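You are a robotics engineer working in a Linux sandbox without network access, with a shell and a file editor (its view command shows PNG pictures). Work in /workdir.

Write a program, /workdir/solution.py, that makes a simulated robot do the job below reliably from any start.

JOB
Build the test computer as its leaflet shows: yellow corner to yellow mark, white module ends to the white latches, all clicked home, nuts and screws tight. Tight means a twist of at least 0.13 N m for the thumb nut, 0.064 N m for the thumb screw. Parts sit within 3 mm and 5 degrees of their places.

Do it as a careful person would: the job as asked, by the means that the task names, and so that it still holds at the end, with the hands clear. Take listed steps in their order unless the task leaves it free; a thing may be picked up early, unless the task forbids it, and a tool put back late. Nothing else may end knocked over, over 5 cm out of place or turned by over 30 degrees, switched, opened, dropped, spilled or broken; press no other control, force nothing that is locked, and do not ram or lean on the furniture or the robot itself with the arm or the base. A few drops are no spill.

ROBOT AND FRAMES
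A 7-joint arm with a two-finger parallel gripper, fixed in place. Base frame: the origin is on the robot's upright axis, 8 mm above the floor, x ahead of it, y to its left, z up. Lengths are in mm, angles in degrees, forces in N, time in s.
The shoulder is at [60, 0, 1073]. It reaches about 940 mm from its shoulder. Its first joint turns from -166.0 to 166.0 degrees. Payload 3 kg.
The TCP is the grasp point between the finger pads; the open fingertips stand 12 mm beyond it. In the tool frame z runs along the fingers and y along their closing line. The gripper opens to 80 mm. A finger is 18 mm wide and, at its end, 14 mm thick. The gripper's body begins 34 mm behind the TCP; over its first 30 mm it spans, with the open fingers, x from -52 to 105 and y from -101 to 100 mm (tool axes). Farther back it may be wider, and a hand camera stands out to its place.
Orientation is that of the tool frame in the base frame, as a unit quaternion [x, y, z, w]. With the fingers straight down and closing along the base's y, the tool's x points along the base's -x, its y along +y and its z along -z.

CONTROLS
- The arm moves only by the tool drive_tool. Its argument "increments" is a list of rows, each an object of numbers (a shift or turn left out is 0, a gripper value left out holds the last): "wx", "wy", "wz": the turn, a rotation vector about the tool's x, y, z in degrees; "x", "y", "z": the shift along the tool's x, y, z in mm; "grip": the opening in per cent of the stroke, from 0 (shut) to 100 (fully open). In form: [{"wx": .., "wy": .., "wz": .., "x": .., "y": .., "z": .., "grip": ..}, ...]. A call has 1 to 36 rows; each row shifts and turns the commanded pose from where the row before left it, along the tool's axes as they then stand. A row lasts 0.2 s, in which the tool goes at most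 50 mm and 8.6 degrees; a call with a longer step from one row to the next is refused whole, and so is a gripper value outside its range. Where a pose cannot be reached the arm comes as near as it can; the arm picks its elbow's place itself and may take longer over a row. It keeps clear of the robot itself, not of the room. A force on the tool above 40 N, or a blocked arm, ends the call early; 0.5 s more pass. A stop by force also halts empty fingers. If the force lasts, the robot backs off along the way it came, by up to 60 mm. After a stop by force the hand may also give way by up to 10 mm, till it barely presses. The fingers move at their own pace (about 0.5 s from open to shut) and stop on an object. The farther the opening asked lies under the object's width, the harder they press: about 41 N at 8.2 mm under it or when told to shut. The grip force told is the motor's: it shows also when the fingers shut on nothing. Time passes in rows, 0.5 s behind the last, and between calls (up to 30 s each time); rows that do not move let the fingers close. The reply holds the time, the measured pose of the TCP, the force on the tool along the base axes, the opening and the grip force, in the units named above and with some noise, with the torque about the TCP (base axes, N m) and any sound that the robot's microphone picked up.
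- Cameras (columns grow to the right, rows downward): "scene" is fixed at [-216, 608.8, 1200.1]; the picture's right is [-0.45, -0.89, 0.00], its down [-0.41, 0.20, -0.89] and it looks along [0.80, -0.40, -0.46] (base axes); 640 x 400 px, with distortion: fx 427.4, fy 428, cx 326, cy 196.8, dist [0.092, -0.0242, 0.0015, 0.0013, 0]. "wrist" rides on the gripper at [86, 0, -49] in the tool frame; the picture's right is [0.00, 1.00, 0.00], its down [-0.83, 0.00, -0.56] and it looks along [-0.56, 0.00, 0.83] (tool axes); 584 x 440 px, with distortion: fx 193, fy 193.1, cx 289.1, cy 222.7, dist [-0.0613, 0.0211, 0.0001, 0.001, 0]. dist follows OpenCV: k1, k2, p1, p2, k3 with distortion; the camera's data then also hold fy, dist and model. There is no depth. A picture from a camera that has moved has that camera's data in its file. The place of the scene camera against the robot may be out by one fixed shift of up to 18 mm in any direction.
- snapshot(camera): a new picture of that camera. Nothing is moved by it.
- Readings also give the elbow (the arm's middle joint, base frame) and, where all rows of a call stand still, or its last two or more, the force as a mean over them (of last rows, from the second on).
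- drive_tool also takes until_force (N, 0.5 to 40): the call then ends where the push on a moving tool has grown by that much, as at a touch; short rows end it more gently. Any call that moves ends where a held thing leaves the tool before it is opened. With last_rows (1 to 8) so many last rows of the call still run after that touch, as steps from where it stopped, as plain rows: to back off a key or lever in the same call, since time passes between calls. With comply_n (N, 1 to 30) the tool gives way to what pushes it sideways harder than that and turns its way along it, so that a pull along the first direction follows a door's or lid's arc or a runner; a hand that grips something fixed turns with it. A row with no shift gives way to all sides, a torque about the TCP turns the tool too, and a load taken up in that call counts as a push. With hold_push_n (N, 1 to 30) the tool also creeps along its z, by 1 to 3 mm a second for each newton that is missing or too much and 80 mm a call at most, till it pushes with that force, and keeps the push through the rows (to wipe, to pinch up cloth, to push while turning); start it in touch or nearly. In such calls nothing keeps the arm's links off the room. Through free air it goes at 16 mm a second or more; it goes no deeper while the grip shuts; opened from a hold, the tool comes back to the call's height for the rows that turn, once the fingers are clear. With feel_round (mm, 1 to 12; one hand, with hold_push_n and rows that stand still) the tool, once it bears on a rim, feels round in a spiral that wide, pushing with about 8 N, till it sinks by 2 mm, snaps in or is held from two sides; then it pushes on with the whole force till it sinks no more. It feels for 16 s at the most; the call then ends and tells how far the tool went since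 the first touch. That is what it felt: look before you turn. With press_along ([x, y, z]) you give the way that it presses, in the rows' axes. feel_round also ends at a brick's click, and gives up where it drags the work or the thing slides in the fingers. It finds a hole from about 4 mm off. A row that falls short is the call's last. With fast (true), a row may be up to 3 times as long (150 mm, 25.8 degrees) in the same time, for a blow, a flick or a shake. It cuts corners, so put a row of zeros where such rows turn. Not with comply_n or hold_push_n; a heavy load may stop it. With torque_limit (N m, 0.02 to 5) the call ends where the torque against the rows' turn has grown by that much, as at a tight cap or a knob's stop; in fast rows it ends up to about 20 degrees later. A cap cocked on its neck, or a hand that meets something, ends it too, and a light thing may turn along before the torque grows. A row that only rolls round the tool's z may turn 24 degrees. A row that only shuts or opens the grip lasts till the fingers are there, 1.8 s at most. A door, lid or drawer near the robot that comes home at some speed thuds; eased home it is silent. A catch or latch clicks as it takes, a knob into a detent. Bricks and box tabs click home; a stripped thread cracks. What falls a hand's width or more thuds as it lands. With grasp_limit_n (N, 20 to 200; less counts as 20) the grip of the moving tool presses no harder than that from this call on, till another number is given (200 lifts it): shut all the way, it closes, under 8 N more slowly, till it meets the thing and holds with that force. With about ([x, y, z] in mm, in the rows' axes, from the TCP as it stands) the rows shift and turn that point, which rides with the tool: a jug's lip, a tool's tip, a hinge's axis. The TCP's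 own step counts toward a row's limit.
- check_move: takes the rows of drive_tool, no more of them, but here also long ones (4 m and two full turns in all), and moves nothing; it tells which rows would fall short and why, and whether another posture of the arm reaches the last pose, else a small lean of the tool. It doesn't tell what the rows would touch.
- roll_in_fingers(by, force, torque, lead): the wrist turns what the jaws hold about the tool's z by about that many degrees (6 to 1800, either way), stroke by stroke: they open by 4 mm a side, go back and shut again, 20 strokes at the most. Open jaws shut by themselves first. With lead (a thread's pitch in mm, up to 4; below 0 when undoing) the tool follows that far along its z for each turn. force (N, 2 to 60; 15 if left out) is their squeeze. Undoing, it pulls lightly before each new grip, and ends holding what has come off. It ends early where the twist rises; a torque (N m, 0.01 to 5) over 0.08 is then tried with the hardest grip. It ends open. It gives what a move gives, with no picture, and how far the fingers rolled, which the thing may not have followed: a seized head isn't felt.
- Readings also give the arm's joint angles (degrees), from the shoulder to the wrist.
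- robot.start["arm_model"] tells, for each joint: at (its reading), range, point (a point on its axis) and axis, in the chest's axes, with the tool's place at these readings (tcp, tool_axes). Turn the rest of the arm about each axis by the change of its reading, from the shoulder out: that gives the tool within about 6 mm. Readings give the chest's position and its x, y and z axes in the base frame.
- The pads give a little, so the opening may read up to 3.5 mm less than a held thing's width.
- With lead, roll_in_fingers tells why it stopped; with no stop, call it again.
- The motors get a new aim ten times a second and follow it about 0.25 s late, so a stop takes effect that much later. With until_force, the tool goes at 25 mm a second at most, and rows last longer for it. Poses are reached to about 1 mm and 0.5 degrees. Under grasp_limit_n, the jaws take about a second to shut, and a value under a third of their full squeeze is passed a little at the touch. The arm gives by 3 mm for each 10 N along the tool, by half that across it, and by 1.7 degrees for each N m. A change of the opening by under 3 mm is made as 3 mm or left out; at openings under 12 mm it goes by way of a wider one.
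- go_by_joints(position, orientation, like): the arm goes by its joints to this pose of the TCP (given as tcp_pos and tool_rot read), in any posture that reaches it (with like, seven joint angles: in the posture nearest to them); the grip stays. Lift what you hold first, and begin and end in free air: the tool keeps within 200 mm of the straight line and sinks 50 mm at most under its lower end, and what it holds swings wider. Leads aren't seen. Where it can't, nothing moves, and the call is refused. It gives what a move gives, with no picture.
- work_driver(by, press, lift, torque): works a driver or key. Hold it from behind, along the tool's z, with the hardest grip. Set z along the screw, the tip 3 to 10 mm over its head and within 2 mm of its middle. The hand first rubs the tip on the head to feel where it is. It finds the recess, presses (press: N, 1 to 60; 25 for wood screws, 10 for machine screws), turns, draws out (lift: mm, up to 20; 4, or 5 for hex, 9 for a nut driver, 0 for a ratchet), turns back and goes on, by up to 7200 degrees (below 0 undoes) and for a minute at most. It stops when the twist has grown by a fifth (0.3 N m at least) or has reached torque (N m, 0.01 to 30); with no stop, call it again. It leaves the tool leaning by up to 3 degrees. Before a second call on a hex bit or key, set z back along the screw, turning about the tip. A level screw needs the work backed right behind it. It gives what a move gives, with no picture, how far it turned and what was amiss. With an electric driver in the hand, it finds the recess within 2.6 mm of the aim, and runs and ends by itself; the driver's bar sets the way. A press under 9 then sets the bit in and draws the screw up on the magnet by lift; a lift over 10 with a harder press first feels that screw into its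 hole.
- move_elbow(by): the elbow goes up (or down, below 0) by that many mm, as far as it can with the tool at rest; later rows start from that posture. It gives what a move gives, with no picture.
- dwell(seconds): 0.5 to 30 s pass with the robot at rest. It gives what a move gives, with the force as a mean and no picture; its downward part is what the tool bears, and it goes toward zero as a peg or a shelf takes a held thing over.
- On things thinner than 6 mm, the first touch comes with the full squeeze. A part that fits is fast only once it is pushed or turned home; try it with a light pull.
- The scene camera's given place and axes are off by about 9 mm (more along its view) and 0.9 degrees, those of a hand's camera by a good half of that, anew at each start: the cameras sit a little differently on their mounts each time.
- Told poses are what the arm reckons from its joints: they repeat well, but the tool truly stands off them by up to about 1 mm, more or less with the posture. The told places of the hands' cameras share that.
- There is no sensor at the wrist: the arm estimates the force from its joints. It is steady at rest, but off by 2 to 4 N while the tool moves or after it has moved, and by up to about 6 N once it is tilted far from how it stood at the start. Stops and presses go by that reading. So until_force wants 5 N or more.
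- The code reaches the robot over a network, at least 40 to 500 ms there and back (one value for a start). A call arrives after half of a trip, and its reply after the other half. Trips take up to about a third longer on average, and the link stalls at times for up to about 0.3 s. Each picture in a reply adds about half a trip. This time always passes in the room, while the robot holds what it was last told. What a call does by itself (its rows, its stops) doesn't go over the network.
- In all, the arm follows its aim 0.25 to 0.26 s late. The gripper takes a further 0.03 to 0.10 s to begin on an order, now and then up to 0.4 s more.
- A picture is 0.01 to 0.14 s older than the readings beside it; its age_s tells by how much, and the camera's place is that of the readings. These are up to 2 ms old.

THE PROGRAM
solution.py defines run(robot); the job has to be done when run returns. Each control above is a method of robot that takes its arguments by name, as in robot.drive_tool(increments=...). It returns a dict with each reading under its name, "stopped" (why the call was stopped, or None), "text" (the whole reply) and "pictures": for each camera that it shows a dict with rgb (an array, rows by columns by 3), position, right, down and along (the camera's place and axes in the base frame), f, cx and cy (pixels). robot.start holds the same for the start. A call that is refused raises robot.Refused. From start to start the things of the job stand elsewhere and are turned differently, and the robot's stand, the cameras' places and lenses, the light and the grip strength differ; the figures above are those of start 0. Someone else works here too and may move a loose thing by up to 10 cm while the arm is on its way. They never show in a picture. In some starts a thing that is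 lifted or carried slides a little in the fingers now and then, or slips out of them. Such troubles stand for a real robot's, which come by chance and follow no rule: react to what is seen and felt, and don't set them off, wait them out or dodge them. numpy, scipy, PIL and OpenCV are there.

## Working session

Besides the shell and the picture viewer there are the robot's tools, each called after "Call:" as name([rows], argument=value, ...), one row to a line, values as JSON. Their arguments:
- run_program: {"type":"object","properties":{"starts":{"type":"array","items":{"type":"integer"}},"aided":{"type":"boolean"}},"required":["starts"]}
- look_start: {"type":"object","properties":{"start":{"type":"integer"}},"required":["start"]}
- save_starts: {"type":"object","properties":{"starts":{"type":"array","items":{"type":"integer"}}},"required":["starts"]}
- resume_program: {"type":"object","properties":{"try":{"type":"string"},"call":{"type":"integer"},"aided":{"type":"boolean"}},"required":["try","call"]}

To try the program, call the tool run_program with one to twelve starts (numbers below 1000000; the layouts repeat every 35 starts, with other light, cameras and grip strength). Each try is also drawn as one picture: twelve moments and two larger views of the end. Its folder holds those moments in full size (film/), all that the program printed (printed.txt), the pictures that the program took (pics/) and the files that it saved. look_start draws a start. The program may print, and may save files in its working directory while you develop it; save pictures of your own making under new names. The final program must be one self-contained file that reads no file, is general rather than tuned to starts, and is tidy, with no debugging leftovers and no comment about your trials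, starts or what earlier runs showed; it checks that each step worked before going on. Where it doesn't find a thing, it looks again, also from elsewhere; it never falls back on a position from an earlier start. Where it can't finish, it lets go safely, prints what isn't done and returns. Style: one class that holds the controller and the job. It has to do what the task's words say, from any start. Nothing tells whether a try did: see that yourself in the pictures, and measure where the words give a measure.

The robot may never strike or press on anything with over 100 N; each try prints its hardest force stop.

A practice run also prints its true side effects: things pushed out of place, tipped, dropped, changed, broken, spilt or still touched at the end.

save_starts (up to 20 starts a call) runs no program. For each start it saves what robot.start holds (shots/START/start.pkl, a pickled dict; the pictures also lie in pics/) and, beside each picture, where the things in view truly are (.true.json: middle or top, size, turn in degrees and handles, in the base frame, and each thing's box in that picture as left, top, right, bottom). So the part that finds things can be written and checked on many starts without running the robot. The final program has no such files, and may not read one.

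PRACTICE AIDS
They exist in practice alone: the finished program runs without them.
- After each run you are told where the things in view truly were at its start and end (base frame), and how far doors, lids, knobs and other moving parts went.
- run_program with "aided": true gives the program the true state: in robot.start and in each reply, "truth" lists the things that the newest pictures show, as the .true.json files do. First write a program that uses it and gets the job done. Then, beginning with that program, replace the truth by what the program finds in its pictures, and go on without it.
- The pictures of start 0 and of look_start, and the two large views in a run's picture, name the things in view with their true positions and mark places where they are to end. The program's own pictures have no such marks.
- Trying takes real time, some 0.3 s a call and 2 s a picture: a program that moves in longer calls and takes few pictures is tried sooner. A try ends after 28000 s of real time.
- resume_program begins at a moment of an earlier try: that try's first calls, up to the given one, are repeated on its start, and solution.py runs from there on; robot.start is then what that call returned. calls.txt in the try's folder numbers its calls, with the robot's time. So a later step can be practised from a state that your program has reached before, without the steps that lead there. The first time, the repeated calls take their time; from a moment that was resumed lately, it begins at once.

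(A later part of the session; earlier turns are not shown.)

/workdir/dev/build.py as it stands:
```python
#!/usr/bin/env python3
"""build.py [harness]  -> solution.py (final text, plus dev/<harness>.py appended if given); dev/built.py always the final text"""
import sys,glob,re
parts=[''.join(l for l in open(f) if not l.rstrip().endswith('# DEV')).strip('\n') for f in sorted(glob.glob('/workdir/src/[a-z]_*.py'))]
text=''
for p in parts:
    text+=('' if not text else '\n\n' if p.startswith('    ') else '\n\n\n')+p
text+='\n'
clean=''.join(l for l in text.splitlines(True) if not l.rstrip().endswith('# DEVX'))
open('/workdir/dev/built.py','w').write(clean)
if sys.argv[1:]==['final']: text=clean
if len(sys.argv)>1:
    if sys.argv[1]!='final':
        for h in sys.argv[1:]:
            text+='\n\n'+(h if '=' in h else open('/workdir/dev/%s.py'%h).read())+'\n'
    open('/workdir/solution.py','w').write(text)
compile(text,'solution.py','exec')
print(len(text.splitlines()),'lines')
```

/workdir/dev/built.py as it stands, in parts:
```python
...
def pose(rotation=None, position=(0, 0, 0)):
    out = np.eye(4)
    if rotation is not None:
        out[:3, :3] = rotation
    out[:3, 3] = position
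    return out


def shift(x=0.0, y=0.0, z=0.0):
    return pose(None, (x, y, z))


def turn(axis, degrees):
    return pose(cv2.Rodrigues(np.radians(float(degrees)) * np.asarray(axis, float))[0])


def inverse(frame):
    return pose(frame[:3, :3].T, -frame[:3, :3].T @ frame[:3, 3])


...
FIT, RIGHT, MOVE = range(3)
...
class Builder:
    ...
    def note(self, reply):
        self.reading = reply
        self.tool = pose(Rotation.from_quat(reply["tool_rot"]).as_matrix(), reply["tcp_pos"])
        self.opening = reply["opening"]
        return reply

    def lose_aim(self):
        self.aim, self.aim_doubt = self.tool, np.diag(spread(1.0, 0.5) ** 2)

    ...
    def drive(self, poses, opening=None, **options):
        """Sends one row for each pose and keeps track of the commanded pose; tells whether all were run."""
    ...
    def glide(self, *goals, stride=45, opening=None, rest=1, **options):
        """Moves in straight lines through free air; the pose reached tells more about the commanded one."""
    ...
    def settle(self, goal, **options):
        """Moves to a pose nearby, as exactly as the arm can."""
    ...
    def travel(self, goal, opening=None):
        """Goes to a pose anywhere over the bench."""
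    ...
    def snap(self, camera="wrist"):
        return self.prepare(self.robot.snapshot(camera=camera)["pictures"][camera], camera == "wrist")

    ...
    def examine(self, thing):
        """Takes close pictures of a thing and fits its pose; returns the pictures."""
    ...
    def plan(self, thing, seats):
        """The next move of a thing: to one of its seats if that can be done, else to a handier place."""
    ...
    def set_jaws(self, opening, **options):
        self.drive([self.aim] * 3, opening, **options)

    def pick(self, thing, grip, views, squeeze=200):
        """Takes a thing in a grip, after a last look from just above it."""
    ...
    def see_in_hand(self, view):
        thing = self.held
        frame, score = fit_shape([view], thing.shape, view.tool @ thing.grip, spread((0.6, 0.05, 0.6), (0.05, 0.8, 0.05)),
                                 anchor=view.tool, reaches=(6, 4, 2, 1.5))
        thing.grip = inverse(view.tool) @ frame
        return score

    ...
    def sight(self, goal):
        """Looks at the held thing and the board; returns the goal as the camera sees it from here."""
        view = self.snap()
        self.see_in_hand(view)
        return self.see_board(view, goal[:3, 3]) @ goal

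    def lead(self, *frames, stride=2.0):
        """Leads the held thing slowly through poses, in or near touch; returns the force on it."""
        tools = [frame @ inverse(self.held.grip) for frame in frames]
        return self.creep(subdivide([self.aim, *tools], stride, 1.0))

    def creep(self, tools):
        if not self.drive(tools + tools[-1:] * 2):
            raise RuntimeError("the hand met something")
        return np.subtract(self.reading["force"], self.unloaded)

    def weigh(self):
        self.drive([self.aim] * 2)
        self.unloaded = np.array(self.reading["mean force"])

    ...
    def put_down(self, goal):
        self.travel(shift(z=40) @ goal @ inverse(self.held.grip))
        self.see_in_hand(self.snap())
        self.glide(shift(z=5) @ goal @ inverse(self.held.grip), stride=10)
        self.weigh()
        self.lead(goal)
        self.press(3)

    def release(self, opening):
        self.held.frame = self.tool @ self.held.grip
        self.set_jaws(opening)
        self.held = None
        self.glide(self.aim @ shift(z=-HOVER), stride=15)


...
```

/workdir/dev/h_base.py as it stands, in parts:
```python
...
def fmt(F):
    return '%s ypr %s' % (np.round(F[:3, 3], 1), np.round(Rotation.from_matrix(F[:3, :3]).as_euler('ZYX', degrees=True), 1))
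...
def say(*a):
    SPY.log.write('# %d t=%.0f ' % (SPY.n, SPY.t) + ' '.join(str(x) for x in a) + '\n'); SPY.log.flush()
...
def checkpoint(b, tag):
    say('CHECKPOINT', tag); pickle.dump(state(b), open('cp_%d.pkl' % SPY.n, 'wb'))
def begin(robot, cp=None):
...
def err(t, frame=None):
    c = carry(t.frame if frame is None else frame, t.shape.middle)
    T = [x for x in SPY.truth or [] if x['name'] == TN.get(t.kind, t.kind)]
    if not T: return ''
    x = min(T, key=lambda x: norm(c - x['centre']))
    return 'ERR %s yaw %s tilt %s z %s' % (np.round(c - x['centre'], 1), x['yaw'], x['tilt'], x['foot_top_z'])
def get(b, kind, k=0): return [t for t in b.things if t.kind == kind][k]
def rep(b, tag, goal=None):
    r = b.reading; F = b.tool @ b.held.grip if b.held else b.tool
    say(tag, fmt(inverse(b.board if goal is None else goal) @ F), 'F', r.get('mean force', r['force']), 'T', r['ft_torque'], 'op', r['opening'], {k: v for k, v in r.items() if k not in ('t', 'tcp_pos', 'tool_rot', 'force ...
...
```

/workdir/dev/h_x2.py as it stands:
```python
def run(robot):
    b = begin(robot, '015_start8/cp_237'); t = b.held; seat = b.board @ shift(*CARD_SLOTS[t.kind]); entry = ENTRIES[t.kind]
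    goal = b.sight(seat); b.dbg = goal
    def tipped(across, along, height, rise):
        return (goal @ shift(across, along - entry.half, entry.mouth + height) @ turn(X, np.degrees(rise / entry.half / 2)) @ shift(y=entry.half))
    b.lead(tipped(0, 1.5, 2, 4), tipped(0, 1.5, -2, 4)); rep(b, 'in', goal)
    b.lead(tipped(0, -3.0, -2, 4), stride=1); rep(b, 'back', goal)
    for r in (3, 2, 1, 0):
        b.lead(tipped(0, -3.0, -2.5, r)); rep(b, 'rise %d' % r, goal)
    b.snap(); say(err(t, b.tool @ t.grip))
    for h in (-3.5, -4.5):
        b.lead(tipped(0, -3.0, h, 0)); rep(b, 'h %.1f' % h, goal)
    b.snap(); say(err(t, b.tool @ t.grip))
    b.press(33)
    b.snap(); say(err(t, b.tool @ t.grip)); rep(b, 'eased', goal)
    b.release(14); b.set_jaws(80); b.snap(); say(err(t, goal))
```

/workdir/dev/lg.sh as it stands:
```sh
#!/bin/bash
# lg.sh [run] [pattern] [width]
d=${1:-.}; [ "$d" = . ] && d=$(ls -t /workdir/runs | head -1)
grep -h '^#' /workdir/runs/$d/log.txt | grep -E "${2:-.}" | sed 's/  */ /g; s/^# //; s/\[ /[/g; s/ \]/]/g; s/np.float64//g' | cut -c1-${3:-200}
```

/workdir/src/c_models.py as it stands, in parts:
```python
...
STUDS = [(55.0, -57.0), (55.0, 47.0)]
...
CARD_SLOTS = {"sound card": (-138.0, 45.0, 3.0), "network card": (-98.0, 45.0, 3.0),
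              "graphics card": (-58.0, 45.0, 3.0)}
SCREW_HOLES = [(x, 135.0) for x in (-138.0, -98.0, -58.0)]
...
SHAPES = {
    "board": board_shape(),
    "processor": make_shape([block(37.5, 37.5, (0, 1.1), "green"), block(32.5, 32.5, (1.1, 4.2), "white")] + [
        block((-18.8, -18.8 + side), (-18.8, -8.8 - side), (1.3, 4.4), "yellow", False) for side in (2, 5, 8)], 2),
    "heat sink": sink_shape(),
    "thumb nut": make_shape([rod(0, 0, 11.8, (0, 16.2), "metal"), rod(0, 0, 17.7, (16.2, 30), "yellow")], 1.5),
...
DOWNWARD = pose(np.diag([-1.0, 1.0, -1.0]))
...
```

Call:
resume_program(try="015_start8", call=167, aided=true)

```text
start 8: the program ran to its end; ended at 299 s after 77 calls; force stops 0; side effects: none; picture: runs/019_start8/film.png
truly, at the start (base frame, mm): processor middle [505.0, 161.0, 751.0], turned -7.0 degrees; heat sink middle [819.0, 277.0, 756.0], turned -7.0 degrees; thumb nut middle [595.0, 54.0, 744.0], turned -156.0 degrees; thumb nut middle [427.0, 190.0, 744.0], turned -8.0 degrees; cooler fan middle [695.0, 153.0, 743.0], turned -17.0 degrees; long memory module middle [591.0, 276.0, 760.0], turned -31.0 degrees; long memory module middle [613.0, 263.0, 760.0], turned -31.0 degrees; long memory module middle [635.0, 249.0, 760.0], turned -31.0 degrees; long memory module middle [657.0, 236.0, 760.0], turned -31.0 degrees; graphics card middle [271.0, 678.0, 776.0], turned -30.0 degrees; network card middle [237.0, 710.0, 776.0], turned -30.0 degrees; sound card middle [196.0, 728.0, 776.0], turned -30.0 degrees; thumb screw middle [38.0, 556.0, 742.0], turned -159.0 degrees; thumb screw middle [93.0, 590.0, 742.0], turned -67.0 degrees; thumb screw middle [256.0, 537.0, 742.0], turned 179.0 degrees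; boot stick middle [622.0, 99.0, 763.0], turned -34.0 degrees
truly, at the end (base frame, mm): processor middle [449.0, 362.0, 763.0], turned -34.0 degrees; heat sink middle [449.0, 361.0, 786.0], turned 146.0 degrees; thumb nut middle [595.0, 54.0, 744.0], turned -156.0 degrees; thumb nut middle [419.0, 319.0, 792.0], turned -110.0 degrees; cooler fan middle [695.0, 153.0, 743.0], turned -17.0 degrees; long memory module middle [591.0, 276.0, 760.0], turned -31.0 degrees; long memory module middle [613.0, 263.0, 760.0], turned -31.0 degrees; long memory module middle [635.0, 249.0, 760.0], turned -31.0 degrees; long memory module middle [657.0, 236.0, 760.0], turned -31.0 degrees; graphics card middle [271.0, 678.0, 776.0], turned -30.0 degrees; network card middle [237.0, 710.0, 776.0], turned -30.0 degrees; sound card middle [196.0, 728.0, 776.0], turned -30.0 degrees; thumb screw middle [38.0, 556.0, 742.0], turned -159.0 degrees; thumb screw middle [93.0, 590.0, 742.0], turned -67.0 degrees; boot stick middle [622.0, 99.0, 763.0], turned -34.0 degrees; mainboard test frame middle [411.0, 404.0, 782.0], turned -34.0 degrees
```

```bash
cd /workdir; dev/lg.sh
```

```text
176 t=211 close thumb nut 1.41 [147.4 -151.6 -13.1] ypr [153.5 90. -53.9]
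176 t=211 PLAN thumb nut 2 202 [-6.3 1.7 15.] ypr [-105. 0. -90.] -> [-464.9 -136.9 -12.8] ypr [146.2 90. 138.9]
179 t=220 hover thumb nut 1.29 [-0.04 0.34 -0.09 0. -0. -0.] ERR [0.5 -0.3 -0.2] yaw -8.0 tilt 90 z [735.0, 753.0]
182 t=225 closed 29.6 31.5 [-1.2, 0.7, -0.6]
185 t=228 in hand thumb nut 0.55 [0. 0. -0.2] ypr [0. 0. -0.] ERR [0.2 -0. 0.1] yaw -103.0 tilt 90 z [795.0, 814.0]
188 t=234 in hand thumb nut 0.47 [0. 0. -0.] ypr [0. 0. -0.] ERR [0.4 0.1 -0.8] yaw 39.0 tilt 90 z [776.0, 794.0]
192 t=240 press [0. 0.1 -0.1] ypr [0. -0. 0.2] F [-1.2, -0.79, 3.75] T [0.06, -0.13, 0.01] op 29.6 {}
205 t=252 close thumb nut 1.29 [-465.3 -134.8 -12.8] ypr [90.9 90. 84.]
205 t=252 PLAN thumb nut 0 159 [-7. 0. 25.1] ypr [180. 41. 180.] -> [55. -57. 14.8] ypr [120. 0. 0.]
208 t=258 hover thumb nut 1.61 [0. -0.04 0.03 -0. 0. 0.] ERR [-0. -0.6 -0.1] yaw 63.0 tilt 90 z [733.0, 755.0]
211 t=263 closed 16.8 30.7 [0.4, -2.4, 0.3]
214 t=266 in hand thumb nut 0.48 [-0.1 0. 0.] ypr [-0. 0. -0.] ERR [-0.2 -0.4 -0.8] yaw 63.0 tilt 90 z [794.0, 816.0]
217 t=271 in hand thumb nut 0.42 [-0.1 0. 0.1] ypr [0. 0. -0.] ERR [0.1 0.5 -0.5] yaw -110.0 tilt 0 z [817.0, 847.0]
217 t=271 board 0.41 [-0.23 0.16 0.31]
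220 t=274 in hand thumb nut 0.47 [-0. 0. 0.] ypr [0. 0. -0.] ERR [-0.2 0.3 -0.6] yaw -110.0 tilt 0 z [793.0, 823.0]
220 t=274 board 0.37 [-0.15 0.31 0.3]
220 t=274 CHECKPOINT over nut
221 t=275 z 17 [-0.1 0.2 17.6] ypr [-0.2 0. 0.3] F [-0.25, -1.31, 0.55] T [0.04, 0.01, 0.04] op 16.8 {}
222 t=276 z 16 [-0.1 0.3 16.6] ypr [-0.2 0. 0.3] F [-0.23, -2.39, 0.13] T [0.14, 0.07, 0.04] op 16.8 {}
223 t=278 z 15 [0.1 0.2 15.2] ypr [-0.2 0. 0.3] F [-0.91, -1.52, 0.12] T [0.02, -0.01, 0.0] op 16.8 {}
224 t=279 z 14 [0.3 0. 14.2] ypr [-0.2 0. 0.3] F [0.48, -1.53, -0.7] T [0.14, 0.1, 0.07] op 16.8 {}
225 t=280 z 13 [0.1 0.1 13.] ypr [-0.2 -0. 0.3] F [-0.13, -1.91, -0.49] T [0.14, 0.0, 0.12] op 16.8 {}
226 t=281 z 12 [0.3 0.1 12.3] ypr [-0.2 -0. 0.3] F [0.12, -2.12, -0.93] T [0.23, 0.11, 0.13] op 16.8 {}
227 t=282 z 11 [0.3 0.1 11.3] ypr [-0.2 -0. 0.3] F [-0.14, -1.64, -0.23] T [0.2, 0.1, 0.04] op 16.8 {}
228 t=283 z 10 [0.2 0.1 9.9] ypr [-0.2 0. 0.3] F [-0.05, -1.42, -0.38] T [0.15, 0.02, 0.09] op 16.8 {}
229 t=284 z 9 [0.4 0. 9.] ypr [-0.2 0. 0.3] F [0.02, -0.79, 0.05] T [-0.01, 0.0, 0.07] op 16.8 {}
230 t=286 z 8 [0.2 -0.1 7.9] ypr [-0.2 0. 0.3] F [0.51, -0.87, -1.23] T [0.1, 0.01, 0.09] op 16.8 {}
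231 t=287 z 7 [0.4 0.1 6.8] ypr [-0.2 0. 0.3] F [-0.11, -1.46, -0.85] T [0.12, -0.03, 0.07] op 16.8 {}
232 t=288 z 6 [0.3 0.1 6.3] ypr [-0.2 0. 0.3] F [0.45, -1.81, -0.94] T [0.16, 0.03, 0.11] op 16.8 {}
233 t=289 z 5 [0.4 0.4 4.7] ypr [-0.2 0. 0.3] F [-0.4, -1.93, -1.52] T [0.18, -0.04, 0.05] op 16.8 {}
234 t=290 z 4 [0.4 0.4 4.7] ypr [-0.2 0. 0.3] F [-0.4, -2.19, -0.41] T [0.17, -0.03, 0.06] op 16.8 {}
235 t=292 z 3 [0.5 0.5 4.8] ypr [-0.1 -0.1 0.3] F [-0.63, -2.21, 2.77] T [0.17, -0.03, 0.06] op 16.8 {}
236 t=293 z 2 [0.5 0.5 4.7] ypr [-0.1 -0.1 0.3] F [-1.16, -2.42, 5.69] T [0.16, -0.03, 0.06] op 16.8 {}
237 t=293 ERR [-0.2 0.2 -0.4] yaw -110.0 tilt 0 z [777.0, 807.0]
243 t=298 ERR [0.1 -0.3 -5.] yaw -110.0 tilt 0 z [777.0, 807.0] 756.8382346626945
244 t=299 CHECKPOINT nut on
```

```bash
cd /workdir; cat > dev/h_x4.py <<'EOF'
def run(robot):
    b = begin(robot, '019_start8/cp_244'); B = b.board
    t = get(b, 'thumb nut'); F = B @ shift(*STUDS[0], 20.0)
    def tool(yaw, z=0): return F @ shift(z=30 + z) @ turn(Z, yaw) @ DOWNWARD
    b.travel(tool(90 + 25, 38), 26); b.snap(); b.settle(tool(90 + 25), stride=6); rep(b, 'at', F)
    checkpoint(b, 'around')
    for k in range(3):
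        r = b.note(b.robot.roll_in_fingers(by=50, force=15, lead=0.8, torque=0.2)); rep(b, 'rolled', F); say(r['text'].replace('\n', ' | '))
        b.lose_aim(); b.snap(); say(err(t, F)); b.glide(tool(90 + 25), opening=26)
    for k in range(4):
        b.set_jaws(0, grasp_limit_n=200); rep(b, 'shut', F)
        b.drive([tool(115 - 10 * j, -1) for j in range(1, 6)] + [tool(65, -1)] * 2); rep(b, 'turned', F); say(b.reading['text'].replace('\n', ' | '))
        b.set_jaws(24); b.snap(); say(err(t, F)); b.glide(tool(115))
    checkpoint(b, 'end')
EOF
python3 dev/build.py h_base h_x4
```

```text
1684 lines
```

Call:
resume_program(try="019_start8", call=244, aided=true)

```text
start 8: the program ran to its end; ended at 357 s after 33 calls; force stops 0; side effects: none; picture: runs/020_start8/film.png
truly, at the start (base frame, mm): processor middle [505.0, 161.0, 751.0], turned -7.0 degrees; heat sink middle [819.0, 277.0, 756.0], turned -7.0 degrees; thumb nut middle [595.0, 54.0, 744.0], turned -156.0 degrees; thumb nut middle [427.0, 190.0, 744.0], turned -8.0 degrees; cooler fan middle [695.0, 153.0, 743.0], turned -17.0 degrees; long memory module middle [591.0, 276.0, 760.0], turned -31.0 degrees; long memory module middle [613.0, 263.0, 760.0], turned -31.0 degrees; long memory module middle [635.0, 249.0, 760.0], turned -31.0 degrees; long memory module middle [657.0, 236.0, 760.0], turned -31.0 degrees; graphics card middle [271.0, 678.0, 776.0], turned -30.0 degrees; network card middle [237.0, 710.0, 776.0], turned -30.0 degrees; sound card middle [196.0, 728.0, 776.0], turned -30.0 degrees; thumb screw middle [38.0, 556.0, 742.0], turned -159.0 degrees; thumb screw middle [93.0, 590.0, 742.0], turned -67.0 degrees; thumb screw middle [256.0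, 537.0, 742.0], turned 179.0 degrees; boot stick middle [622.0, 99.0, 763.0], turned -34.0 degrees
truly, at the end (base frame, mm): processor middle [449.0, 362.0, 763.0], turned -34.0 degrees; heat sink middle [449.0, 361.0, 786.0], turned 146.0 degrees; thumb nut middle [595.0, 54.0, 744.0], turned -156.0 degrees; thumb nut middle [419.0, 319.0, 791.0], turned -101.0 degrees; cooler fan middle [695.0, 153.0, 743.0], turned -17.0 degrees; long memory module middle [591.0, 276.0, 760.0], turned -31.0 degrees; long memory module middle [613.0, 263.0, 760.0], turned -31.0 degrees; long memory module middle [635.0, 249.0, 760.0], turned -31.0 degrees; long memory module middle [657.0, 236.0, 760.0], turned -31.0 degrees; graphics card middle [271.0, 678.0, 776.0], turned -30.0 degrees; network card middle [237.0, 710.0, 776.0], turned -30.0 degrees; sound card middle [196.0, 728.0, 776.0], turned -30.0 degrees; thumb screw middle [38.0, 556.0, 742.0], turned -159.0 degrees; thumb screw middle [93.0, 590.0, 742.0], turned -67.0 degrees; thumb screw middle [256.0, 537.0, 742.0], turned 179.0 degrees; boot stick middle [622.0, 99.0, 763.0], turned -34.0 degrees
truly, parts that move: mailer right inner wall turns from 90 (shut) to 0 (open) degrees: -0 at the start, -0 to -0 on the way, -0 at the end; mailer right wall top turns from 90 (shut) to 0 (open) degrees: -0 at the start, -0 to -0 on the way, -0 at the end; mailer right front ear turns from 90 (shut) to 0 (open) degrees: -0 at the start, -0 to -0 on the way, -0 at the end; mailer right outer wall turns from 90 (shut) to 0 (open) degrees: -0 at the start, -0 to -0 on the way, -0 at the end
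```

```bash
cd /workdir; dev/lg.sh . . 1000
```

```text
248 t=304 at [-0.3 -0.1 30.1] ypr [-65.1 0. 180.] F [-0.8, -0.2, 0.1] T [-0.02, -0.1, 0.16] op 25.8 {}
248 t=304 CHECKPOINT around
249 t=310 rolled [0. 0. 30.] ypr [-115. -0. -179.9] F [-0.58, 0.03, -0.13] T [0.11, -0.17, -0.12] op 27.8 {'fingers rolled': 50.0, 'strokes': 1}
249 t=310 t: 310.0 | tcp_pos: [419.3, 318.4, 806.9] | tool_rot: [-0.265, 0.964, -0.001, 0.0] | force: [-0.9, -0.9, 0.3] | mean force: [-0.58, 0.03, -0.13] | ft_torque: [0.11, -0.17, -0.12] | opening: 27.8 | grip_force: 0.1 | joint angles: [74.7, 22.4, -29.1, 139.3, 27.6, 23.3, -8.9] | elbow: [147.9, 170.1, 1338.1] | chest position: [-0.1, -0.0, 1073.0] | chest axes: [[1.0, 0.0, 0.0], [0.0, 1.0, 0.0], [0.0, 0.0, 1.0]] | fingers rolled: 50.0 | strokes: 1
250 t=310 ERR [0.3 -0.6 -0.1] yaw -160.0 tilt 0 z [777.0, 807.0]
252 t=318 rolled [0. 0.1 29.8] ypr [-115. 0. 180.] F [-1.06, 0.37, -0.16] T [0.03, -0.12, 0.03] op 28.1 {'fingers rolled': 50.0, 'strokes': 1}
252 t=318 t: 318.0 | tcp_pos: [419.4, 318.5, 806.7] | tool_rot: [-0.265, 0.964, 0.0, 0.0] | force: [-0.9, 0.4, -0.2] | mean force: [-1.06, 0.37, -0.16] | ft_torque: [0.03, -0.12, 0.03] | opening: 28.1 | grip_force: 0.1 | joint angles: [62.3, 20.3, -18.1, 140.1, 17.3, 21.5, -1.7] | elbow: [167.8, 149.8, 1342.2] | chest position: [-0.1, -0.0, 1073.0] | chest axes: [[1.0, 0.0, 0.0], [0.0, 1.0, 0.0], [0.0, 0.0, 1.0]] | fingers rolled: 50.0 | strokes: 1
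253 t=318 ERR [0.3 -0.6 -0.1] yaw 150.0 tilt 0 z [777.0, 807.0]
255 t=326 rolled [-0.5 -0.6 30.5] ypr [-115.1 -0.1 180.] F [-0.28, 0.69, -0.53] T [-0.03, 0.16, 0.03] op 26.7 {'fingers rolled': 50.0, 'strokes': 1}
255 t=326 t: 326.1 | tcp_pos: [418.6, 318.2, 807.4] | tool_rot: [-0.264, 0.965, 0.0, -0.001] | force: [0.2, 0.8, -0.6] | mean force: [-0.28, 0.69, -0.53] | ft_torque: [-0.03, 0.16, 0.03] | opening: 26.7 | grip_force: 0.1 | joint angles: [52.8, 19.2, -9.8, 140.5, 9.1, 20.8, 4.3] | elbow: [180.0, 136.0, 1345.1] | chest position: [-0.1, -0.0, 1073.0] | chest axes: [[1.0, 0.0, 0.0], [0.0, 1.0, 0.0], [0.0, 0.0, 1.0]] | fingers rolled: 50.0 | strokes: 1
256 t=326 ERR [0.3 -0.6 -0.1] yaw 100.0 tilt 0 z [777.0, 807.0]
258 t=330 shut [-0.5 0.5 29.6] ypr [-64.9 -0.1 179.8] F [-4.1, 0.93, -0.06] T [-0.02, -0.12, -0.01] op 16.8 {}
259 t=332 turned [-0.1 0.4 29.6] ypr [-115.3 0.2 -179.8] F [1.76, 2.77, -1.29] T [0.1, 0.01, -0.06] op 16.5 {}
259 t=332 t: 331.8 | tcp_pos: [419.4, 318.8, 806.5] | tool_rot: [-0.262, 0.965, -0.001, 0.002] | force: [1.6, 2.7, -1.6] | mean force: [1.76, 2.77, -1.29] | ft_torque: [0.1, 0.01, -0.06] | opening: 16.5 | grip_force: 30.9 | joint angles: [51.4, 19.3, -8.5, 140.6, 7.7, 20.3, 5.7] | elbow: [183.0, 134.0, 1344.1] | joints allow a turn about the tool's z of: [150.0, -260.0] | chest position: [0.0, 0.1, 1073.0] | chest axes: [[1.0, 0.0, -0.0001], [0.0, 1.0, -0.0001], [0.0001, 0.0001, 1.0]]
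261 t=333 ERR [0.3 -0.6 0.9] yaw 50.0 tilt 0 z [776.0, 806.0]
263 t=337 shut [-0.2 -0.5 29.9] ypr [-65. 0. -179.7] F [-0.33, 0.1, -0.77] T [0.07, -0.04, 0.0] op 16.8 {}
264 t=339 turned [-0.5 -0.5 29.7] ypr [-115.4 0.2 -180.] F [-1.89, 0.14, 2.81] T [0.04, -0.1, 0.07] op 16.8 {}
264 t=339 t: 338.8 | tcp_pos: [418.6, 318.3, 806.6] | tool_rot: [-0.261, 0.965, 0.0, 0.002] | force: [-2.0, 0.0, 2.9] | mean force: [-1.89, 0.14, 2.81] | ft_torque: [0.04, -0.1, 0.07] | opening: 16.8 | grip_force: 31.0 | joint angles: [51.5, 19.2, -8.7, 140.7, 7.7, 20.3, 5.8] | elbow: [182.0, 133.9, 1344.9] | joints allow a turn about the tool's z of: [150.0, -260.0] | chest position: [-0.2, -0.0, 1073.0] | chest axes: [[1.0, 0.0, 0.0001], [0.0, 1.0, 0.0], [-0.0001, 0.0, 1.0]]
266 t=340 ERR [0.3 -0.6 0.9] yaw -1.0 tilt 0 z [776.0, 806.0]
268 t=344 shut [-0.3 -0.4 29.8] ypr [-65. 0.1 -179.8] F [-2.03, 0.0, 0.39] T [0.08, -0.1, -0.02] op 16.5 {}
269 t=346 turned [-0.6 -0.4 29.7] ypr [-115.2 -0.1 -179.9] F [-1.55, 1.98, -0.78] T [-0.13, -0.19, -0.08] op 16.5 {}
269 t=346 t: 345.7 | tcp_pos: [418.6, 318.4, 806.6] | tool_rot: [-0.263, 0.965, -0.001, -0.001] | force: [-1.3, 1.9, -1.0] | mean force: [-1.55, 1.98, -0.78] | ft_torque: [-0.13, -0.19, -0.08] | opening: 16.5 | grip_force: 31.1 | joint angles: [53.1, 19.4, -10.1, 140.4, 9.3, 20.8, 4.3] | elbow: [180.9, 136.9, 1344.0] | joints allow a turn about the tool's z of: [150.0, -260.0] | chest position: [-0.1, -0.0, 1073.0] | chest axes: [[1.0, 0.0, 0.0], [0.0, 1.0, 0.0], [0.0, 0.0, 1.0]]
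271 t=347 ERR [0.3 -0.6 0.9] yaw -51.0 tilt 0 z [776.0, 806.0]
273 t=351 shut [-0.2 -0.6 30.] ypr [-64.9 -0. 179.8] F [-0.55, -0.64, -0.41] T [0.16, -0.15, 0.02] op 16.5 {}
274 t=353 turned [-0.7 -0.6 29.9] ypr [-114.8 -0.1 179.8] F [-4.41, -1.45, 3.1] T [0.14, -0.1, 0.01] op 16.5 {}
274 t=353 t: 353.1 | tcp_pos: [418.4, 318.3, 806.8] | tool_rot: [-0.266, 0.964, 0.001, -0.001] | force: [-4.4, -1.3, 3.0] | mean force: [-4.41, -1.45, 3.1] | ft_torque: [0.14, -0.1, 0.01] | opening: 16.5 | grip_force: 30.8 | joint angles: [51.1, 19.3, -8.3, 140.5, 8.1, 20.7, 4.7] | elbow: [183.1, 133.9, 1344.0] | joints allow a turn about the tool's z of: [150.0, -260.0] | chest position: [-0.2, -0.1, 1073.0] | chest axes: [[1.0, 0.0, 0.0001], [0.0, 1.0, 0.0001], [-0.0001, -0.0001, 1.0]]
276 t=355 ERR [0.3 -0.6 0.9] yaw -101.0 tilt 0 z [776.0, 806.0]
277 t=357 CHECKPOINT end
```

```bash
cd /workdir; cat > dev/h_x4.py <<'EOF'
def run(robot):
    b = begin(robot, '020_start8/cp_277'); B = b.board
    t = get(b, 'thumb nut'); F = B @ shift(*STUDS[0], 20.0)
    def tool(yaw, z=0): return F @ shift(-0.3, -0.2, 30 + z) @ turn(Z, yaw) @ DOWNWARD
    for k in range(11):
        b.glide(tool(90 + 33), opening=22)
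        rows = ([{'grip': 0}] + [{'wz': 22}] * 3 + [{}] + [{'grip': 27.5}] + [{'wz': -22}] * 3 + [{}]) * 3 + [{'grip': 0}] + [{'wz': 22}] * 3 + [{}] * 2
        r = b.note(b.robot.drive_tool(increments=rows, torque_limit=0.25)); b.lose_aim(); rep(b, 'turned', F)
        b.set_jaws(22); b.snap(); say(err(t, F))
        if r['stopped']:
            say(r['stopped'])
            b.glide(tool(90 + 25), opening=22)
            r = b.note(b.robot.roll_in_fingers(by=50, force=15, lead=0.8, torque=0.2)); rep(b, 'rolled', F); say(r['text'].split('strokes')[-1].replace('\n', ' | '))
            b.lose_aim(); b.snap(); say(err(t, F))
    checkpoint(b, 'end')
EOF
python3 dev/build.py h_base h_x4
```

```text
1685 lines
```

Call:
resume_program(try="020_start8", call=277, aided=true)

```text
start 8: the program ran to its end; ended at 516 s after 47 calls; force stops 0; side effects: none; picture: runs/021_start8/film.png
truly, at the start (base frame, mm): processor middle [505.0, 161.0, 751.0], turned -7.0 degrees; heat sink middle [819.0, 277.0, 756.0], turned -7.0 degrees; thumb nut middle [595.0, 54.0, 744.0], turned -156.0 degrees; thumb nut middle [427.0, 190.0, 744.0], turned -8.0 degrees; cooler fan middle [695.0, 153.0, 743.0], turned -17.0 degrees; long memory module middle [591.0, 276.0, 760.0], turned -31.0 degrees; long memory module middle [613.0, 263.0, 760.0], turned -31.0 degrees; long memory module middle [635.0, 249.0, 760.0], turned -31.0 degrees; long memory module middle [657.0, 236.0, 760.0], turned -31.0 degrees; graphics card middle [271.0, 678.0, 776.0], turned -30.0 degrees; network card middle [237.0, 710.0, 776.0], turned -30.0 degrees; sound card middle [196.0, 728.0, 776.0], turned -30.0 degrees; thumb screw middle [38.0, 556.0, 742.0], turned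 -159.0 degrees; thumb screw middle [93.0, 590.0, 742.0], turned -67.0 degrees; thumb screw middle [256.0, 537.0, 742.0], turned 179.0 degrees; boot stick middle [622.0, 99.0, 763.0], turned -34.0 degrees
truly, at the end (base frame, mm): processor middle [447.0, 361.0, 763.0], turned -35.0 degrees; heat sink middle [447.0, 361.0, 786.0], turned 145.0 degrees; thumb nut middle [595.0, 54.0, 744.0], turned -156.0 degrees; thumb nut middle [416.0, 318.0, 789.0], turned 166.0 degrees; cooler fan middle [695.0, 153.0, 743.0], turned -17.0 degrees; long memory module middle [591.0, 276.0, 760.0], turned -31.0 degrees; long memory module middle [613.0, 263.0, 760.0], turned -31.0 degrees; long memory module middle [635.0, 249.0, 760.0], turned -31.0 degrees; long memory module middle [657.0, 236.0, 760.0], turned -31.0 degrees; graphics card middle [271.0, 678.0, 776.0], turned -30.0 degrees; network card middle [237.0, 710.0, 776.0], turned -30.0 degrees; sound card middle [196.0, 728.0, 776.0], turned -30.0 degrees; thumb screw middle [38.0, 556.0, 742.0], turned -159.0 degrees; thumb screw middle [93.0, 590.0, 742.0], turned -67.0 degrees; boot stick middle [622.0, 99.0, 763.0], turned -34.0 degrees; mainboard test frame middle [409.0, 404.0, 782.0], turned -35.0 degrees
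```

```bash
cd /workdir; dev/lg.sh . . 400; tail -1 runs/$(ls -t runs | head -1)/log.txt; grep -v '^#' runs/$(ls -t runs | head -1)/log.txt | tail -1 | cut -c1-50
```

```text
279 t=369 turned [-0.5 -0.2 29.7] ypr [-123.1 0.1 179.9] F [-0.19, -0.27, -0.35] T [0.23, 0.09, -0.01] op 16.8 {}
281 t=370 ERR [0.3 -0.6 0.9] yaw -5.0 tilt 0 z [776.0, 806.0]
283 t=384 turned [-0.5 -0.2 30.2] ypr [-122.7 -0.1 180.] F [-1.28, -0.5, -0.25] T [0.18, -0.06, 0.07] op 16.5 {}
285 t=385 ERR [0.3 -0.6 1.9] yaw 90.0 tilt 0 z [775.0, 805.0]
287 t=399 turned [-0.5 -0.3 29.9] ypr [-123.4 -0. 180.] F [-3.85, -0.62, 0.52] T [0.1, -0.08, 0.01] op 16.5 {}
289 t=401 ERR [0.3 -0.6 2.9] yaw -176.0 tilt 0 z [774.0, 804.0]
291 t=413 turned [-0.6 -0.3 30.] ypr [-123.2 -0.1 -179.7] F [-3.37, 4.06, -0.66] T [0.06, -0.01, -0.03] op 16.5 {}
293 t=416 ERR [0.3 -0.6 2.9] yaw -81.0 tilt 0 z [774.0, 804.0]
295 t=429 turned [-1.1 -0.8 30.5] ypr [-122.4 -0. 180.] F [-6.57, -1.9, 0.41] T [0.2, -0.02, -0.02] op 16.5 {}
297 t=430 ERR [1.3 -0.6 3.9] yaw 18.0 tilt 0 z [773.0, 803.0]
299 t=443 turned [-1.6 -1.1 29.2] ypr [-122.7 -0.4 179.7] F [-10.21, 0.03, 1.63] T [0.06, -0.07, -0.01] op 16.5 {}
301 t=444 ERR [1.3 0.4 3.9] yaw -165.0 tilt 0 z [773.0, 803.0]
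303 t=456 turned [-1. 0.1 30.4] ypr [-122.9 0.1 179.9] F [-11.76, 1.75, 1.22] T [0.19, 0.04, 0.0] op 16.5 {}
305 t=458 ERR [2.3 0.4 3.9] yaw -168.0 tilt 0 z [773.0, 803.0]
307 t=470 turned [-1.8 -1.4 29.8] ypr [-123. -0.2 -179.9] F [-19.36, 1.0, 3.27] T [0.16, 0.04, 0.05] op 16.5 {}
309 t=472 ERR [2.3 0.4 3.9] yaw -83.0 tilt 0 z [773.0, 803.0]
311 t=484 turned [-1.6 -0.7 30.1] ypr [-123.3 -0.2 -179.8] F [-21.72, 2.17, 3.09] T [0.01, 0.14, 0.11] op 16.5 {}
313 t=486 ERR [3.3 0.4 3.9] yaw 8.0 tilt 0 z [773.0, 803.0]
315 t=500 turned [-1.3 -0.3 30.] ypr [-122.9 -0. 180.] F [-23.3, 2.21, 3.97] T [0.01, -0.09, 0.04] op 16.5 {}
317 t=501 ERR [3.3 0.4 3.9] yaw 128.0 tilt 0 z [773.0, 803.0]
319 t=506 turned [3.6 2.2 30.9] ypr [-122.9 0.1 179.9] F [-2.9, 4.3, -1.7] T [0.08, 0.03, 0.02] op 22.6 {'stopped': 'stopped in row 6: the torque grew by the amount asked; the commanded pose is now the measured one'}
321 t=508 ERR [3.3 0.4 3.9] yaw 158.0 tilt 0 z [773.0, 803.0]
321 t=508 stopped in row 6: the torque grew by the amount asked; the commanded pose is now the measured one
323 t=516 rolled [-2.5 -2.3 30.] ypr [-115.3 -0.1 -179.9] F [-1.57, 0.19, -0.24] T [0.15, -0.17, 0.05] op 27.8 {'fingers rolled': 50.0, 'strokes': 1}
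323 t=516 : 1
324 t=516 ERR [3.3 0.4 2.9] yaw 166.0 tilt 0 z [774.0, 804.0]
324 t=516 CHECKPOINT end
# 324 t=516 CHECKPOINT end
324 [197] snapshot {'camera': 'wrist'} -> {}
```

```bash
cd /workdir; cat > dev/h_x4.py <<'EOF'
def run(robot):
    b = begin(robot, '020_start8/cp_277'); B = b.board; b.lose_aim()
    t = get(b, 'thumb nut'); F = B @ shift(*STUDS[0], 20.0)
    def tool(yaw, z=0): return F @ shift(-0.3, -0.2, 30 + z) @ turn(Z, yaw) @ DOWNWARD
    for k in range(11):
        b.glide(tool(90 + 28), opening=24, rest=0)
        r = b.note(b.robot.roll_in_fingers(by=56, force=15, lead=0.8, torque=0.17)); rep(b, 'rolled', F); say(r['text'].split('strokes')[-1].replace('\n', ' | '))
        b.lose_aim()
        if k > 5: b.snap(); say(err(t, F))
    checkpoint(b, 'end')
EOF
python3 dev/build.py h_base h_x4
```

```text
1680 lines
```

Call:
resume_program(try="021_start8", call=292, aided=true)

```text
start 8: the program ran to its end; ended at 507 s after 27 calls; force stops 0; side effects: none; picture: runs/022_start8/film.png
truly, at the start (base frame, mm): processor middle [505.0, 161.0, 751.0], turned -7.0 degrees; heat sink middle [819.0, 277.0, 756.0], turned -7.0 degrees; thumb nut middle [595.0, 54.0, 744.0], turned -156.0 degrees; thumb nut middle [427.0, 190.0, 744.0], turned -8.0 degrees; cooler fan middle [695.0, 153.0, 743.0], turned -17.0 degrees; long memory module middle [591.0, 276.0, 760.0], turned -31.0 degrees; long memory module middle [613.0, 263.0, 760.0], turned -31.0 degrees; long memory module middle [635.0, 249.0, 760.0], turned -31.0 degrees; long memory module middle [657.0, 236.0, 760.0], turned -31.0 degrees; graphics card middle [271.0, 678.0, 776.0], turned -30.0 degrees; network card middle [237.0, 710.0, 776.0], turned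 -30.0 degrees; sound card middle [196.0, 728.0, 776.0], turned -30.0 degrees; thumb screw middle [38.0, 556.0, 742.0], turned -159.0 degrees; thumb screw middle [93.0, 590.0, 742.0], turned -67.0 degrees; thumb screw middle [256.0, 537.0, 742.0], turned 179.0 degrees; boot stick middle [622.0, 99.0, 763.0], turned -34.0 degrees
truly, at the end (base frame, mm): processor middle [449.0, 362.0, 763.0], turned -34.0 degrees; heat sink middle [449.0, 361.0, 786.0], turned 146.0 degrees; thumb nut middle [595.0, 54.0, 744.0], turned -156.0 degrees; thumb nut middle [419.0, 319.0, 787.0], turned 22.0 degrees; cooler fan middle [695.0, 153.0, 743.0], turned -17.0 degrees; long memory module middle [591.0, 276.0, 760.0], turned -31.0 degrees; long memory module middle [613.0, 263.0, 760.0], turned -31.0 degrees; long memory module middle [635.0, 249.0, 760.0], turned -31.0 degrees; long memory module middle [657.0, 236.0, 760.0], turned -31.0 degrees; graphics card middle [271.0, 678.0, 776.0], turned -30.0 degrees; network card middle [237.0, 710.0, 776.0], turned -30.0 degrees; sound card middle [196.0, 728.0, 776.0], turned -30.0 degrees; thumb screw middle [38.0, 556.0, 742.0], turned -159.0 degrees; thumb screw middle [93.0, 590.0, 742.0], turned -67.0 degrees; boot stick middle [622.0, 99.0, 763.0], turned -34.0 degrees; mainboard test frame middle [411.0, 404.0, 782.0], turned -34.0 degrees
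```

```bash
cd /workdir; dev/lg.sh . . 400;  grep -v '^#' runs/$(ls -t runs | head -1)/log.txt | tail -1 | cut -c1-50
```

```text
279 t=424 rolled [-0.6 -0.5 30.2] ypr [-117. 0. 180.] F [-1.54, 0.22, -0.16] T [0.18, -0.26, 0.15] op 27.8 {'fingers rolled': 56.0, 'strokes': 1}
279 t=424 : 1
281 t=432 rolled [-0.8 -0.4 30.1] ypr [-118.3 -0.1 179.7] F [-1.63, 0.31, -1.03] T [-0.01, -0.24, 0.0] op 27.8 {'fingers rolled': 56.0, 'strokes': 1}
281 t=432 : 1
283 t=440 rolled [-0.4 -1.4 30.3] ypr [-117.8 -0. -179.9] F [-0.31, 0.16, -0.25] T [-0.03, -0.11, 0.12] op 27.8 {'fingers rolled': 56.0, 'strokes': 1}
283 t=440 : 1
285 t=448 rolled [-0.4 0.2 30.] ypr [-118.3 0.1 -180.] F [-0.4, -0.51, -0.92] T [0.13, -0.01, 0.03] op 28.1 {'fingers rolled': 56.0, 'strokes': 1}
285 t=448 : 1
287 t=457 rolled [-0.6 -0.4 29.7] ypr [-117.7 0.1 -180.] F [-0.27, 0.55, -0.6] T [0.02, -0.04, 0.05] op 28.1 {'fingers rolled': 56.0, 'strokes': 1}
287 t=457 : 1
289 t=465 rolled [-0.6 -0.3 29.9] ypr [-118. 0.1 179.8] F [0.64, 0.25, 0.74] T [-0.03, 0.02, 0.03] op 28.1 {'fingers rolled': 56.0, 'strokes': 1}
289 t=465 : 1
291 t=473 rolled [-0.8 -0.8 29.8] ypr [-118.3 0. 180.] F [-1.01, 0.22, -0.34] T [0.11, -0.13, 0.04] op 27.8 {'fingers rolled': 56.0, 'strokes': 1}
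291 t=473 : 1
292 t=473 ERR [0.3 -0.6 3.9] yaw -113.0 tilt 0 z [773.0, 803.0]
294 t=481 rolled [-0.4 -0.1 30.3] ypr [-117.9 -0.4 -180.] F [-0.65, -0.22, -0.09] T [0.0, -0.06, 0.07] op 27.8 {'fingers rolled': 56.0, 'strokes': 1}
294 t=481 : 1
295 t=481 ERR [0.3 -0.6 3.9] yaw -169.0 tilt 0 z [773.0, 803.0]
297 t=490 rolled [-0.6 -0.4 30.1] ypr [-117.9 0.2 -179.8] F [-1.38, 0.17, -0.15] T [0.06, -0.21, 0.01] op 27.8 {'fingers rolled': 56.0, 'strokes': 1}
297 t=490 : 1
298 t=490 ERR [0.3 -0.6 3.9] yaw 135.0 tilt 0 z [773.0, 803.0]
300 t=498 rolled [-0.4 -0.1 30.] ypr [-118. 0.3 179.9] F [0.02, 0.44, 1.64] T [0.08, 0.01, -0.03] op 26.7 {'fingers rolled': 56.0, 'strokes': 1}
300 t=498 : 1
301 t=498 ERR [0.3 -0.6 3.9] yaw 78.0 tilt 0 z [773.0, 803.0]
303 t=506 rolled [-0.6 -0.4 29.9] ypr [-118.2 -0.3 179.9] F [-0.66, 0.64, -0.89] T [0.12, -0.08, 0.01] op 28.1 {'fingers rolled': 56.0, 'strokes': 1}
303 t=506 : 1
304 t=506 ERR [0.3 -0.6 4.9] yaw 22.0 tilt 0 z [772.0, 802.0]
304 t=506 CHECKPOINT end
304 [98] snapshot {'camera': 'wrist'} -> {}
```

```bash
cd /workdir; grep -v '^#' runs/022_start8/log.txt | cut -c1-30 | head -8;  grep -v '^#' runs/021_start8/log.txt | cut -c1-30 | head -8; tail -2 runs/022_start8/calls.txt; sed -i 's/range(11)/range(9)/; s/k > 5/True/' dev/h_x4.py; python3 dev/build.py h_base h_x4
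```

```text
278 [1] drive_tool {'increment
279 [10] roll_in_fingers {'by'
280 [11] drive_tool {'incremen
281 [19] roll_in_fingers {'by'
282 [20] drive_tool {'incremen
283 [27] roll_in_fingers {'by'
284 [29] drive_tool {'incremen
285 [36] roll_in_fingers {'by'
278 [1] drive_tool {'increment
279 [10] drive_tool {'incremen
280 [11] drive_tool {'incremen
281 [12] snapshot {'camera': '
282 [14] drive_tool {'incremen
283 [25] drive_tool {'incremen
284 [26] drive_tool {'incremen
285 [27] snapshot {'camera': '
318 506.5 s roll_in_fingers
319 506.6 s snapshot
1680 lines
```

Call:
resume_program(try="022_start8", call=319, aided=true)

```text
start 8: the program ran to its end; ended at 590 s after 27 calls; force stops 0; side effects: none; picture: runs/023_start8/film.png
truly, at the start (base frame, mm): processor middle [505.0, 161.0, 751.0], turned -7.0 degrees; heat sink middle [819.0, 277.0, 756.0], turned -7.0 degrees; thumb nut middle [595.0, 54.0, 744.0], turned -156.0 degrees; thumb nut middle [427.0, 190.0, 744.0], turned -8.0 degrees; cooler fan middle [695.0, 153.0, 743.0], turned -17.0 degrees; long memory module middle [591.0, 276.0, 760.0], turned -31.0 degrees; long memory module middle [613.0, 263.0, 760.0], turned -31.0 degrees; long memory module middle [635.0, 249.0, 760.0], turned -31.0 degrees; long memory module middle [657.0, 236.0, 760.0], turned -31.0 degrees; graphics card middle [271.0, 678.0, 776.0], turned -30.0 degrees; network card middle [237.0, 710.0, 776.0], turned -30.0 degrees; sound card middle [196.0, 728.0, 776.0], turned -30.0 degrees; thumb screw middle [38.0, 556.0, 742.0], turned -159.0 degrees; thumb screw middle [93.0, 590.0, 742.0], turned -67.0 degrees; thumb screw middle [256.0, 537.0, 742.0], turned 179.0 degrees; boot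 stick middle [622.0, 99.0, 763.0], turned -34.0 degrees
truly, at the end (base frame, mm): processor middle [449.0, 362.0, 763.0], turned -34.0 degrees; heat sink middle [448.0, 360.0, 786.0], turned 146.0 degrees; thumb nut middle [595.0, 54.0, 744.0], turned -156.0 degrees; thumb nut middle [419.0, 319.0, 786.0], turned -85.0 degrees; cooler fan middle [695.0, 153.0, 743.0], turned -17.0 degrees; long memory module middle [591.0, 276.0, 760.0], turned -31.0 degrees; long memory module middle [613.0, 263.0, 760.0], turned -31.0 degrees; long memory module middle [635.0, 249.0, 760.0], turned -31.0 degrees; long memory module middle [657.0, 236.0, 760.0], turned -31.0 degrees; graphics card middle [271.0, 678.0, 776.0], turned -30.0 degrees; network card middle [237.0, 710.0, 776.0], turned -30.0 degrees; sound card middle [196.0, 728.0, 776.0], turned -30.0 degrees; thumb screw middle [38.0, 556.0, 742.0], turned -159.0 degrees; thumb screw middle [93.0, 590.0, 742.0], turned -67.0 degrees; thumb screw middle [256.0, 537.0, 742.0], turned 179.0 degrees; boot stick middle [622.0, 99.0, 763.0], turned -34.0 degrees
```

```bash
cd /workdir; dev/lg.sh . . 400
```

```text
279 t=515 rolled [-0.5 0. 29.7] ypr [-117.6 -0.1 -179.7] F [0.59, -0.57, -0.08] T [0.18, 0.12, 0.07] op 28.1 {'fingers rolled': 56.0, 'strokes': 1}
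279 t=515 : 1
280 t=515 ERR [0.3 -0.6 4.9] yaw -34.0 tilt 0 z [772.0, 802.0]
282 t=523 rolled [-0.6 -0.2 29.9] ypr [-118.4 0.1 179.8] F [-0.4, -0.78, -1.03] T [0.11, -0.02, 0.11] op 28.1 {'fingers rolled': 56.0, 'strokes': 1}
282 t=523 : 1
283 t=523 ERR [0.3 -0.6 4.9] yaw -90.0 tilt 0 z [772.0, 802.0]
285 t=532 rolled [-0.7 -0.4 29.9] ypr [-118. -0. -179.9] F [-0.15, 0.4, -0.76] T [-0.04, 0.04, 0.05] op 27.8 {'fingers rolled': 56.0, 'strokes': 1}
285 t=532 : 1
286 t=532 ERR [0.3 -0.6 4.9] yaw -147.0 tilt 0 z [772.0, 802.0]
288 t=540 rolled [-0.6 -0.3 30.2] ypr [-117.8 0.3 179.9] F [-0.65, -0.24, -0.93] T [0.09, -0.09, 0.01] op 27.8 {'fingers rolled': 56.0, 'strokes': 1}
288 t=540 : 1
289 t=540 ERR [0.3 -0.6 4.9] yaw 158.0 tilt 0 z [772.0, 802.0]
291 t=549 rolled [-0.5 -0.2 30.] ypr [-118. -0.2 179.7] F [-0.02, -0.48, -0.55] T [0.12, 0.05, -0.01] op 27.8 {'fingers rolled': 56.0, 'strokes': 1}
291 t=549 : 1
292 t=549 ERR [0.3 -0.6 4.9] yaw 102.0 tilt 0 z [772.0, 802.0]
294 t=557 rolled [-0.6 -0.2 30.1] ypr [-117.9 0. -179.7] F [-0.71, -0.09, -0.03] T [0.11, -0.09, 0.01] op 27.8 {'fingers rolled': 56.0, 'strokes': 1}
294 t=557 : 1
295 t=557 ERR [0.3 -0.6 4.9] yaw 46.0 tilt 0 z [772.0, 802.0]
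297 t=566 rolled [-0.8 -0.6 29.9] ypr [-118.2 0.1 -180.] F [-1.16, 0.57, -0.38] T [0.08, -0.07, 0.01] op 27.8 {'fingers rolled': 56.0, 'strokes': 1}
297 t=566 : 1
298 t=566 ERR [0.3 -0.6 4.9] yaw -11.0 tilt 0 z [772.0, 802.0]
300 t=575 rolled [-0.5 -0.2 30.] ypr [-117.8 0.1 179.8] F [0.43, -0.57, -0.77] T [0.07, -0.07, 0.04] op 28.1 {'fingers rolled': 56.0, 'strokes': 1}
300 t=575 : 1
301 t=575 ERR [0.3 -0.6 5.9] yaw -67.0 tilt 0 z [771.0, 801.0]
303 t=590 rolled [-0.6 -0.5 30.] ypr [-97.7 -0.1 -180.] F [-0.08, -0.58, -0.1] T [0.04, -0.03, 0.07] op 27.8 {'stopped': 'the twist at the wrist rose to the torque asked for', 'fingers rolled': 20.0, 'strokes': 2}
303 t=590 : 2 | stopped: the twist at the wrist rose to the torque asked for
304 t=590 ERR [0.3 -0.6 5.9] yaw -85.0 tilt 0 z [771.0, 801.0]
304 t=590 CHECKPOINT end
```

```bash
cd /workdir
tail -1 runs/018_start8/calls.txt
cat > dev/h_x3.py <<'EOF'
def run(robot):
    b = begin(robot, '015_start8/cp_237'); B = b.board; SPY.n = 259; b.lose_aim()
    b.held.frame = B @ shift(*CARD_SLOTS['sound card']); b.held = None
    for t in b.things: t.shape = SHAPES[t.kind]
    t = get(b, 'thumb screw'); seats = [B @ shift(*SCREW_HOLES[0], 64.7) @ turn(Z, a) for a in range(0, 360, 15)]
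    for _ in range(3):
        vs = b.examine(t); m = b.plan(t, seats); say('PLAN', t.kind, m.grip.use, round(m.cost), fmt(m.grip.tool), '->', fmt(inverse(b.board) @ m.goal))
        b.pick(t, m.grip, vs); b.see_in_hand(b.snap())
        if m.grip.use == FIT: break
        b.put_down(m.goal); b.release(m.grip.opening); b.set_jaws(80)
    seat = m.goal
    b.travel(seat @ shift(0, 0, 45) @ inverse(t.grip)); goal = b.sight(seat)
    b.settle(goal @ shift(0, 0, 12) @ inverse(t.grip), stride=10); b.weigh(); goal = b.sight(seat); b.goal = goal; checkpoint(b, 'over screw')
    for z in range(9, -4, -1):
        load = b.lead(goal @ shift(z=z)); rep(b, 'z %d' % z, goal)
        if load[2] > 5: break
    b.snap(); say(err(t, b.tool @ t.grip)); b.snap('scene')
    b.creep([pose(b.aim[:3, :3], b.tool[:3, 3])])
    b.release(22); b.set_jaws(80); b.snap(); say(err(t, goal), B[2, 3]); b.glide(b.aim); checkpoint(b, 'screw on')
    F = B @ shift(*SCREW_HOLES[0], 64.7)
    def tool(yaw, z=0): return F @ shift(z=28 + z) @ turn(Z, yaw) @ DOWNWARD
    b.travel(tool(135, 38), 24); b.snap(); b.settle(tool(135), stride=6); rep(b, 'at', F); checkpoint(b, 'round screw')
    for by in (100, 200, 400, 1800):
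        b.glide(tool(135), opening=24, rest=0)
        r = b.note(b.robot.roll_in_fingers(by=by, force=15, lead=0.8, torque=0.1)); rep(b, 'rolled', F)
        b.lose_aim(); b.snap(); say(err(t, F))
        if r['stopped']: break
EOF
python3 dev/build.py h_base h_x3
```

```text
259 301.5 s snapshot
1697 lines
```

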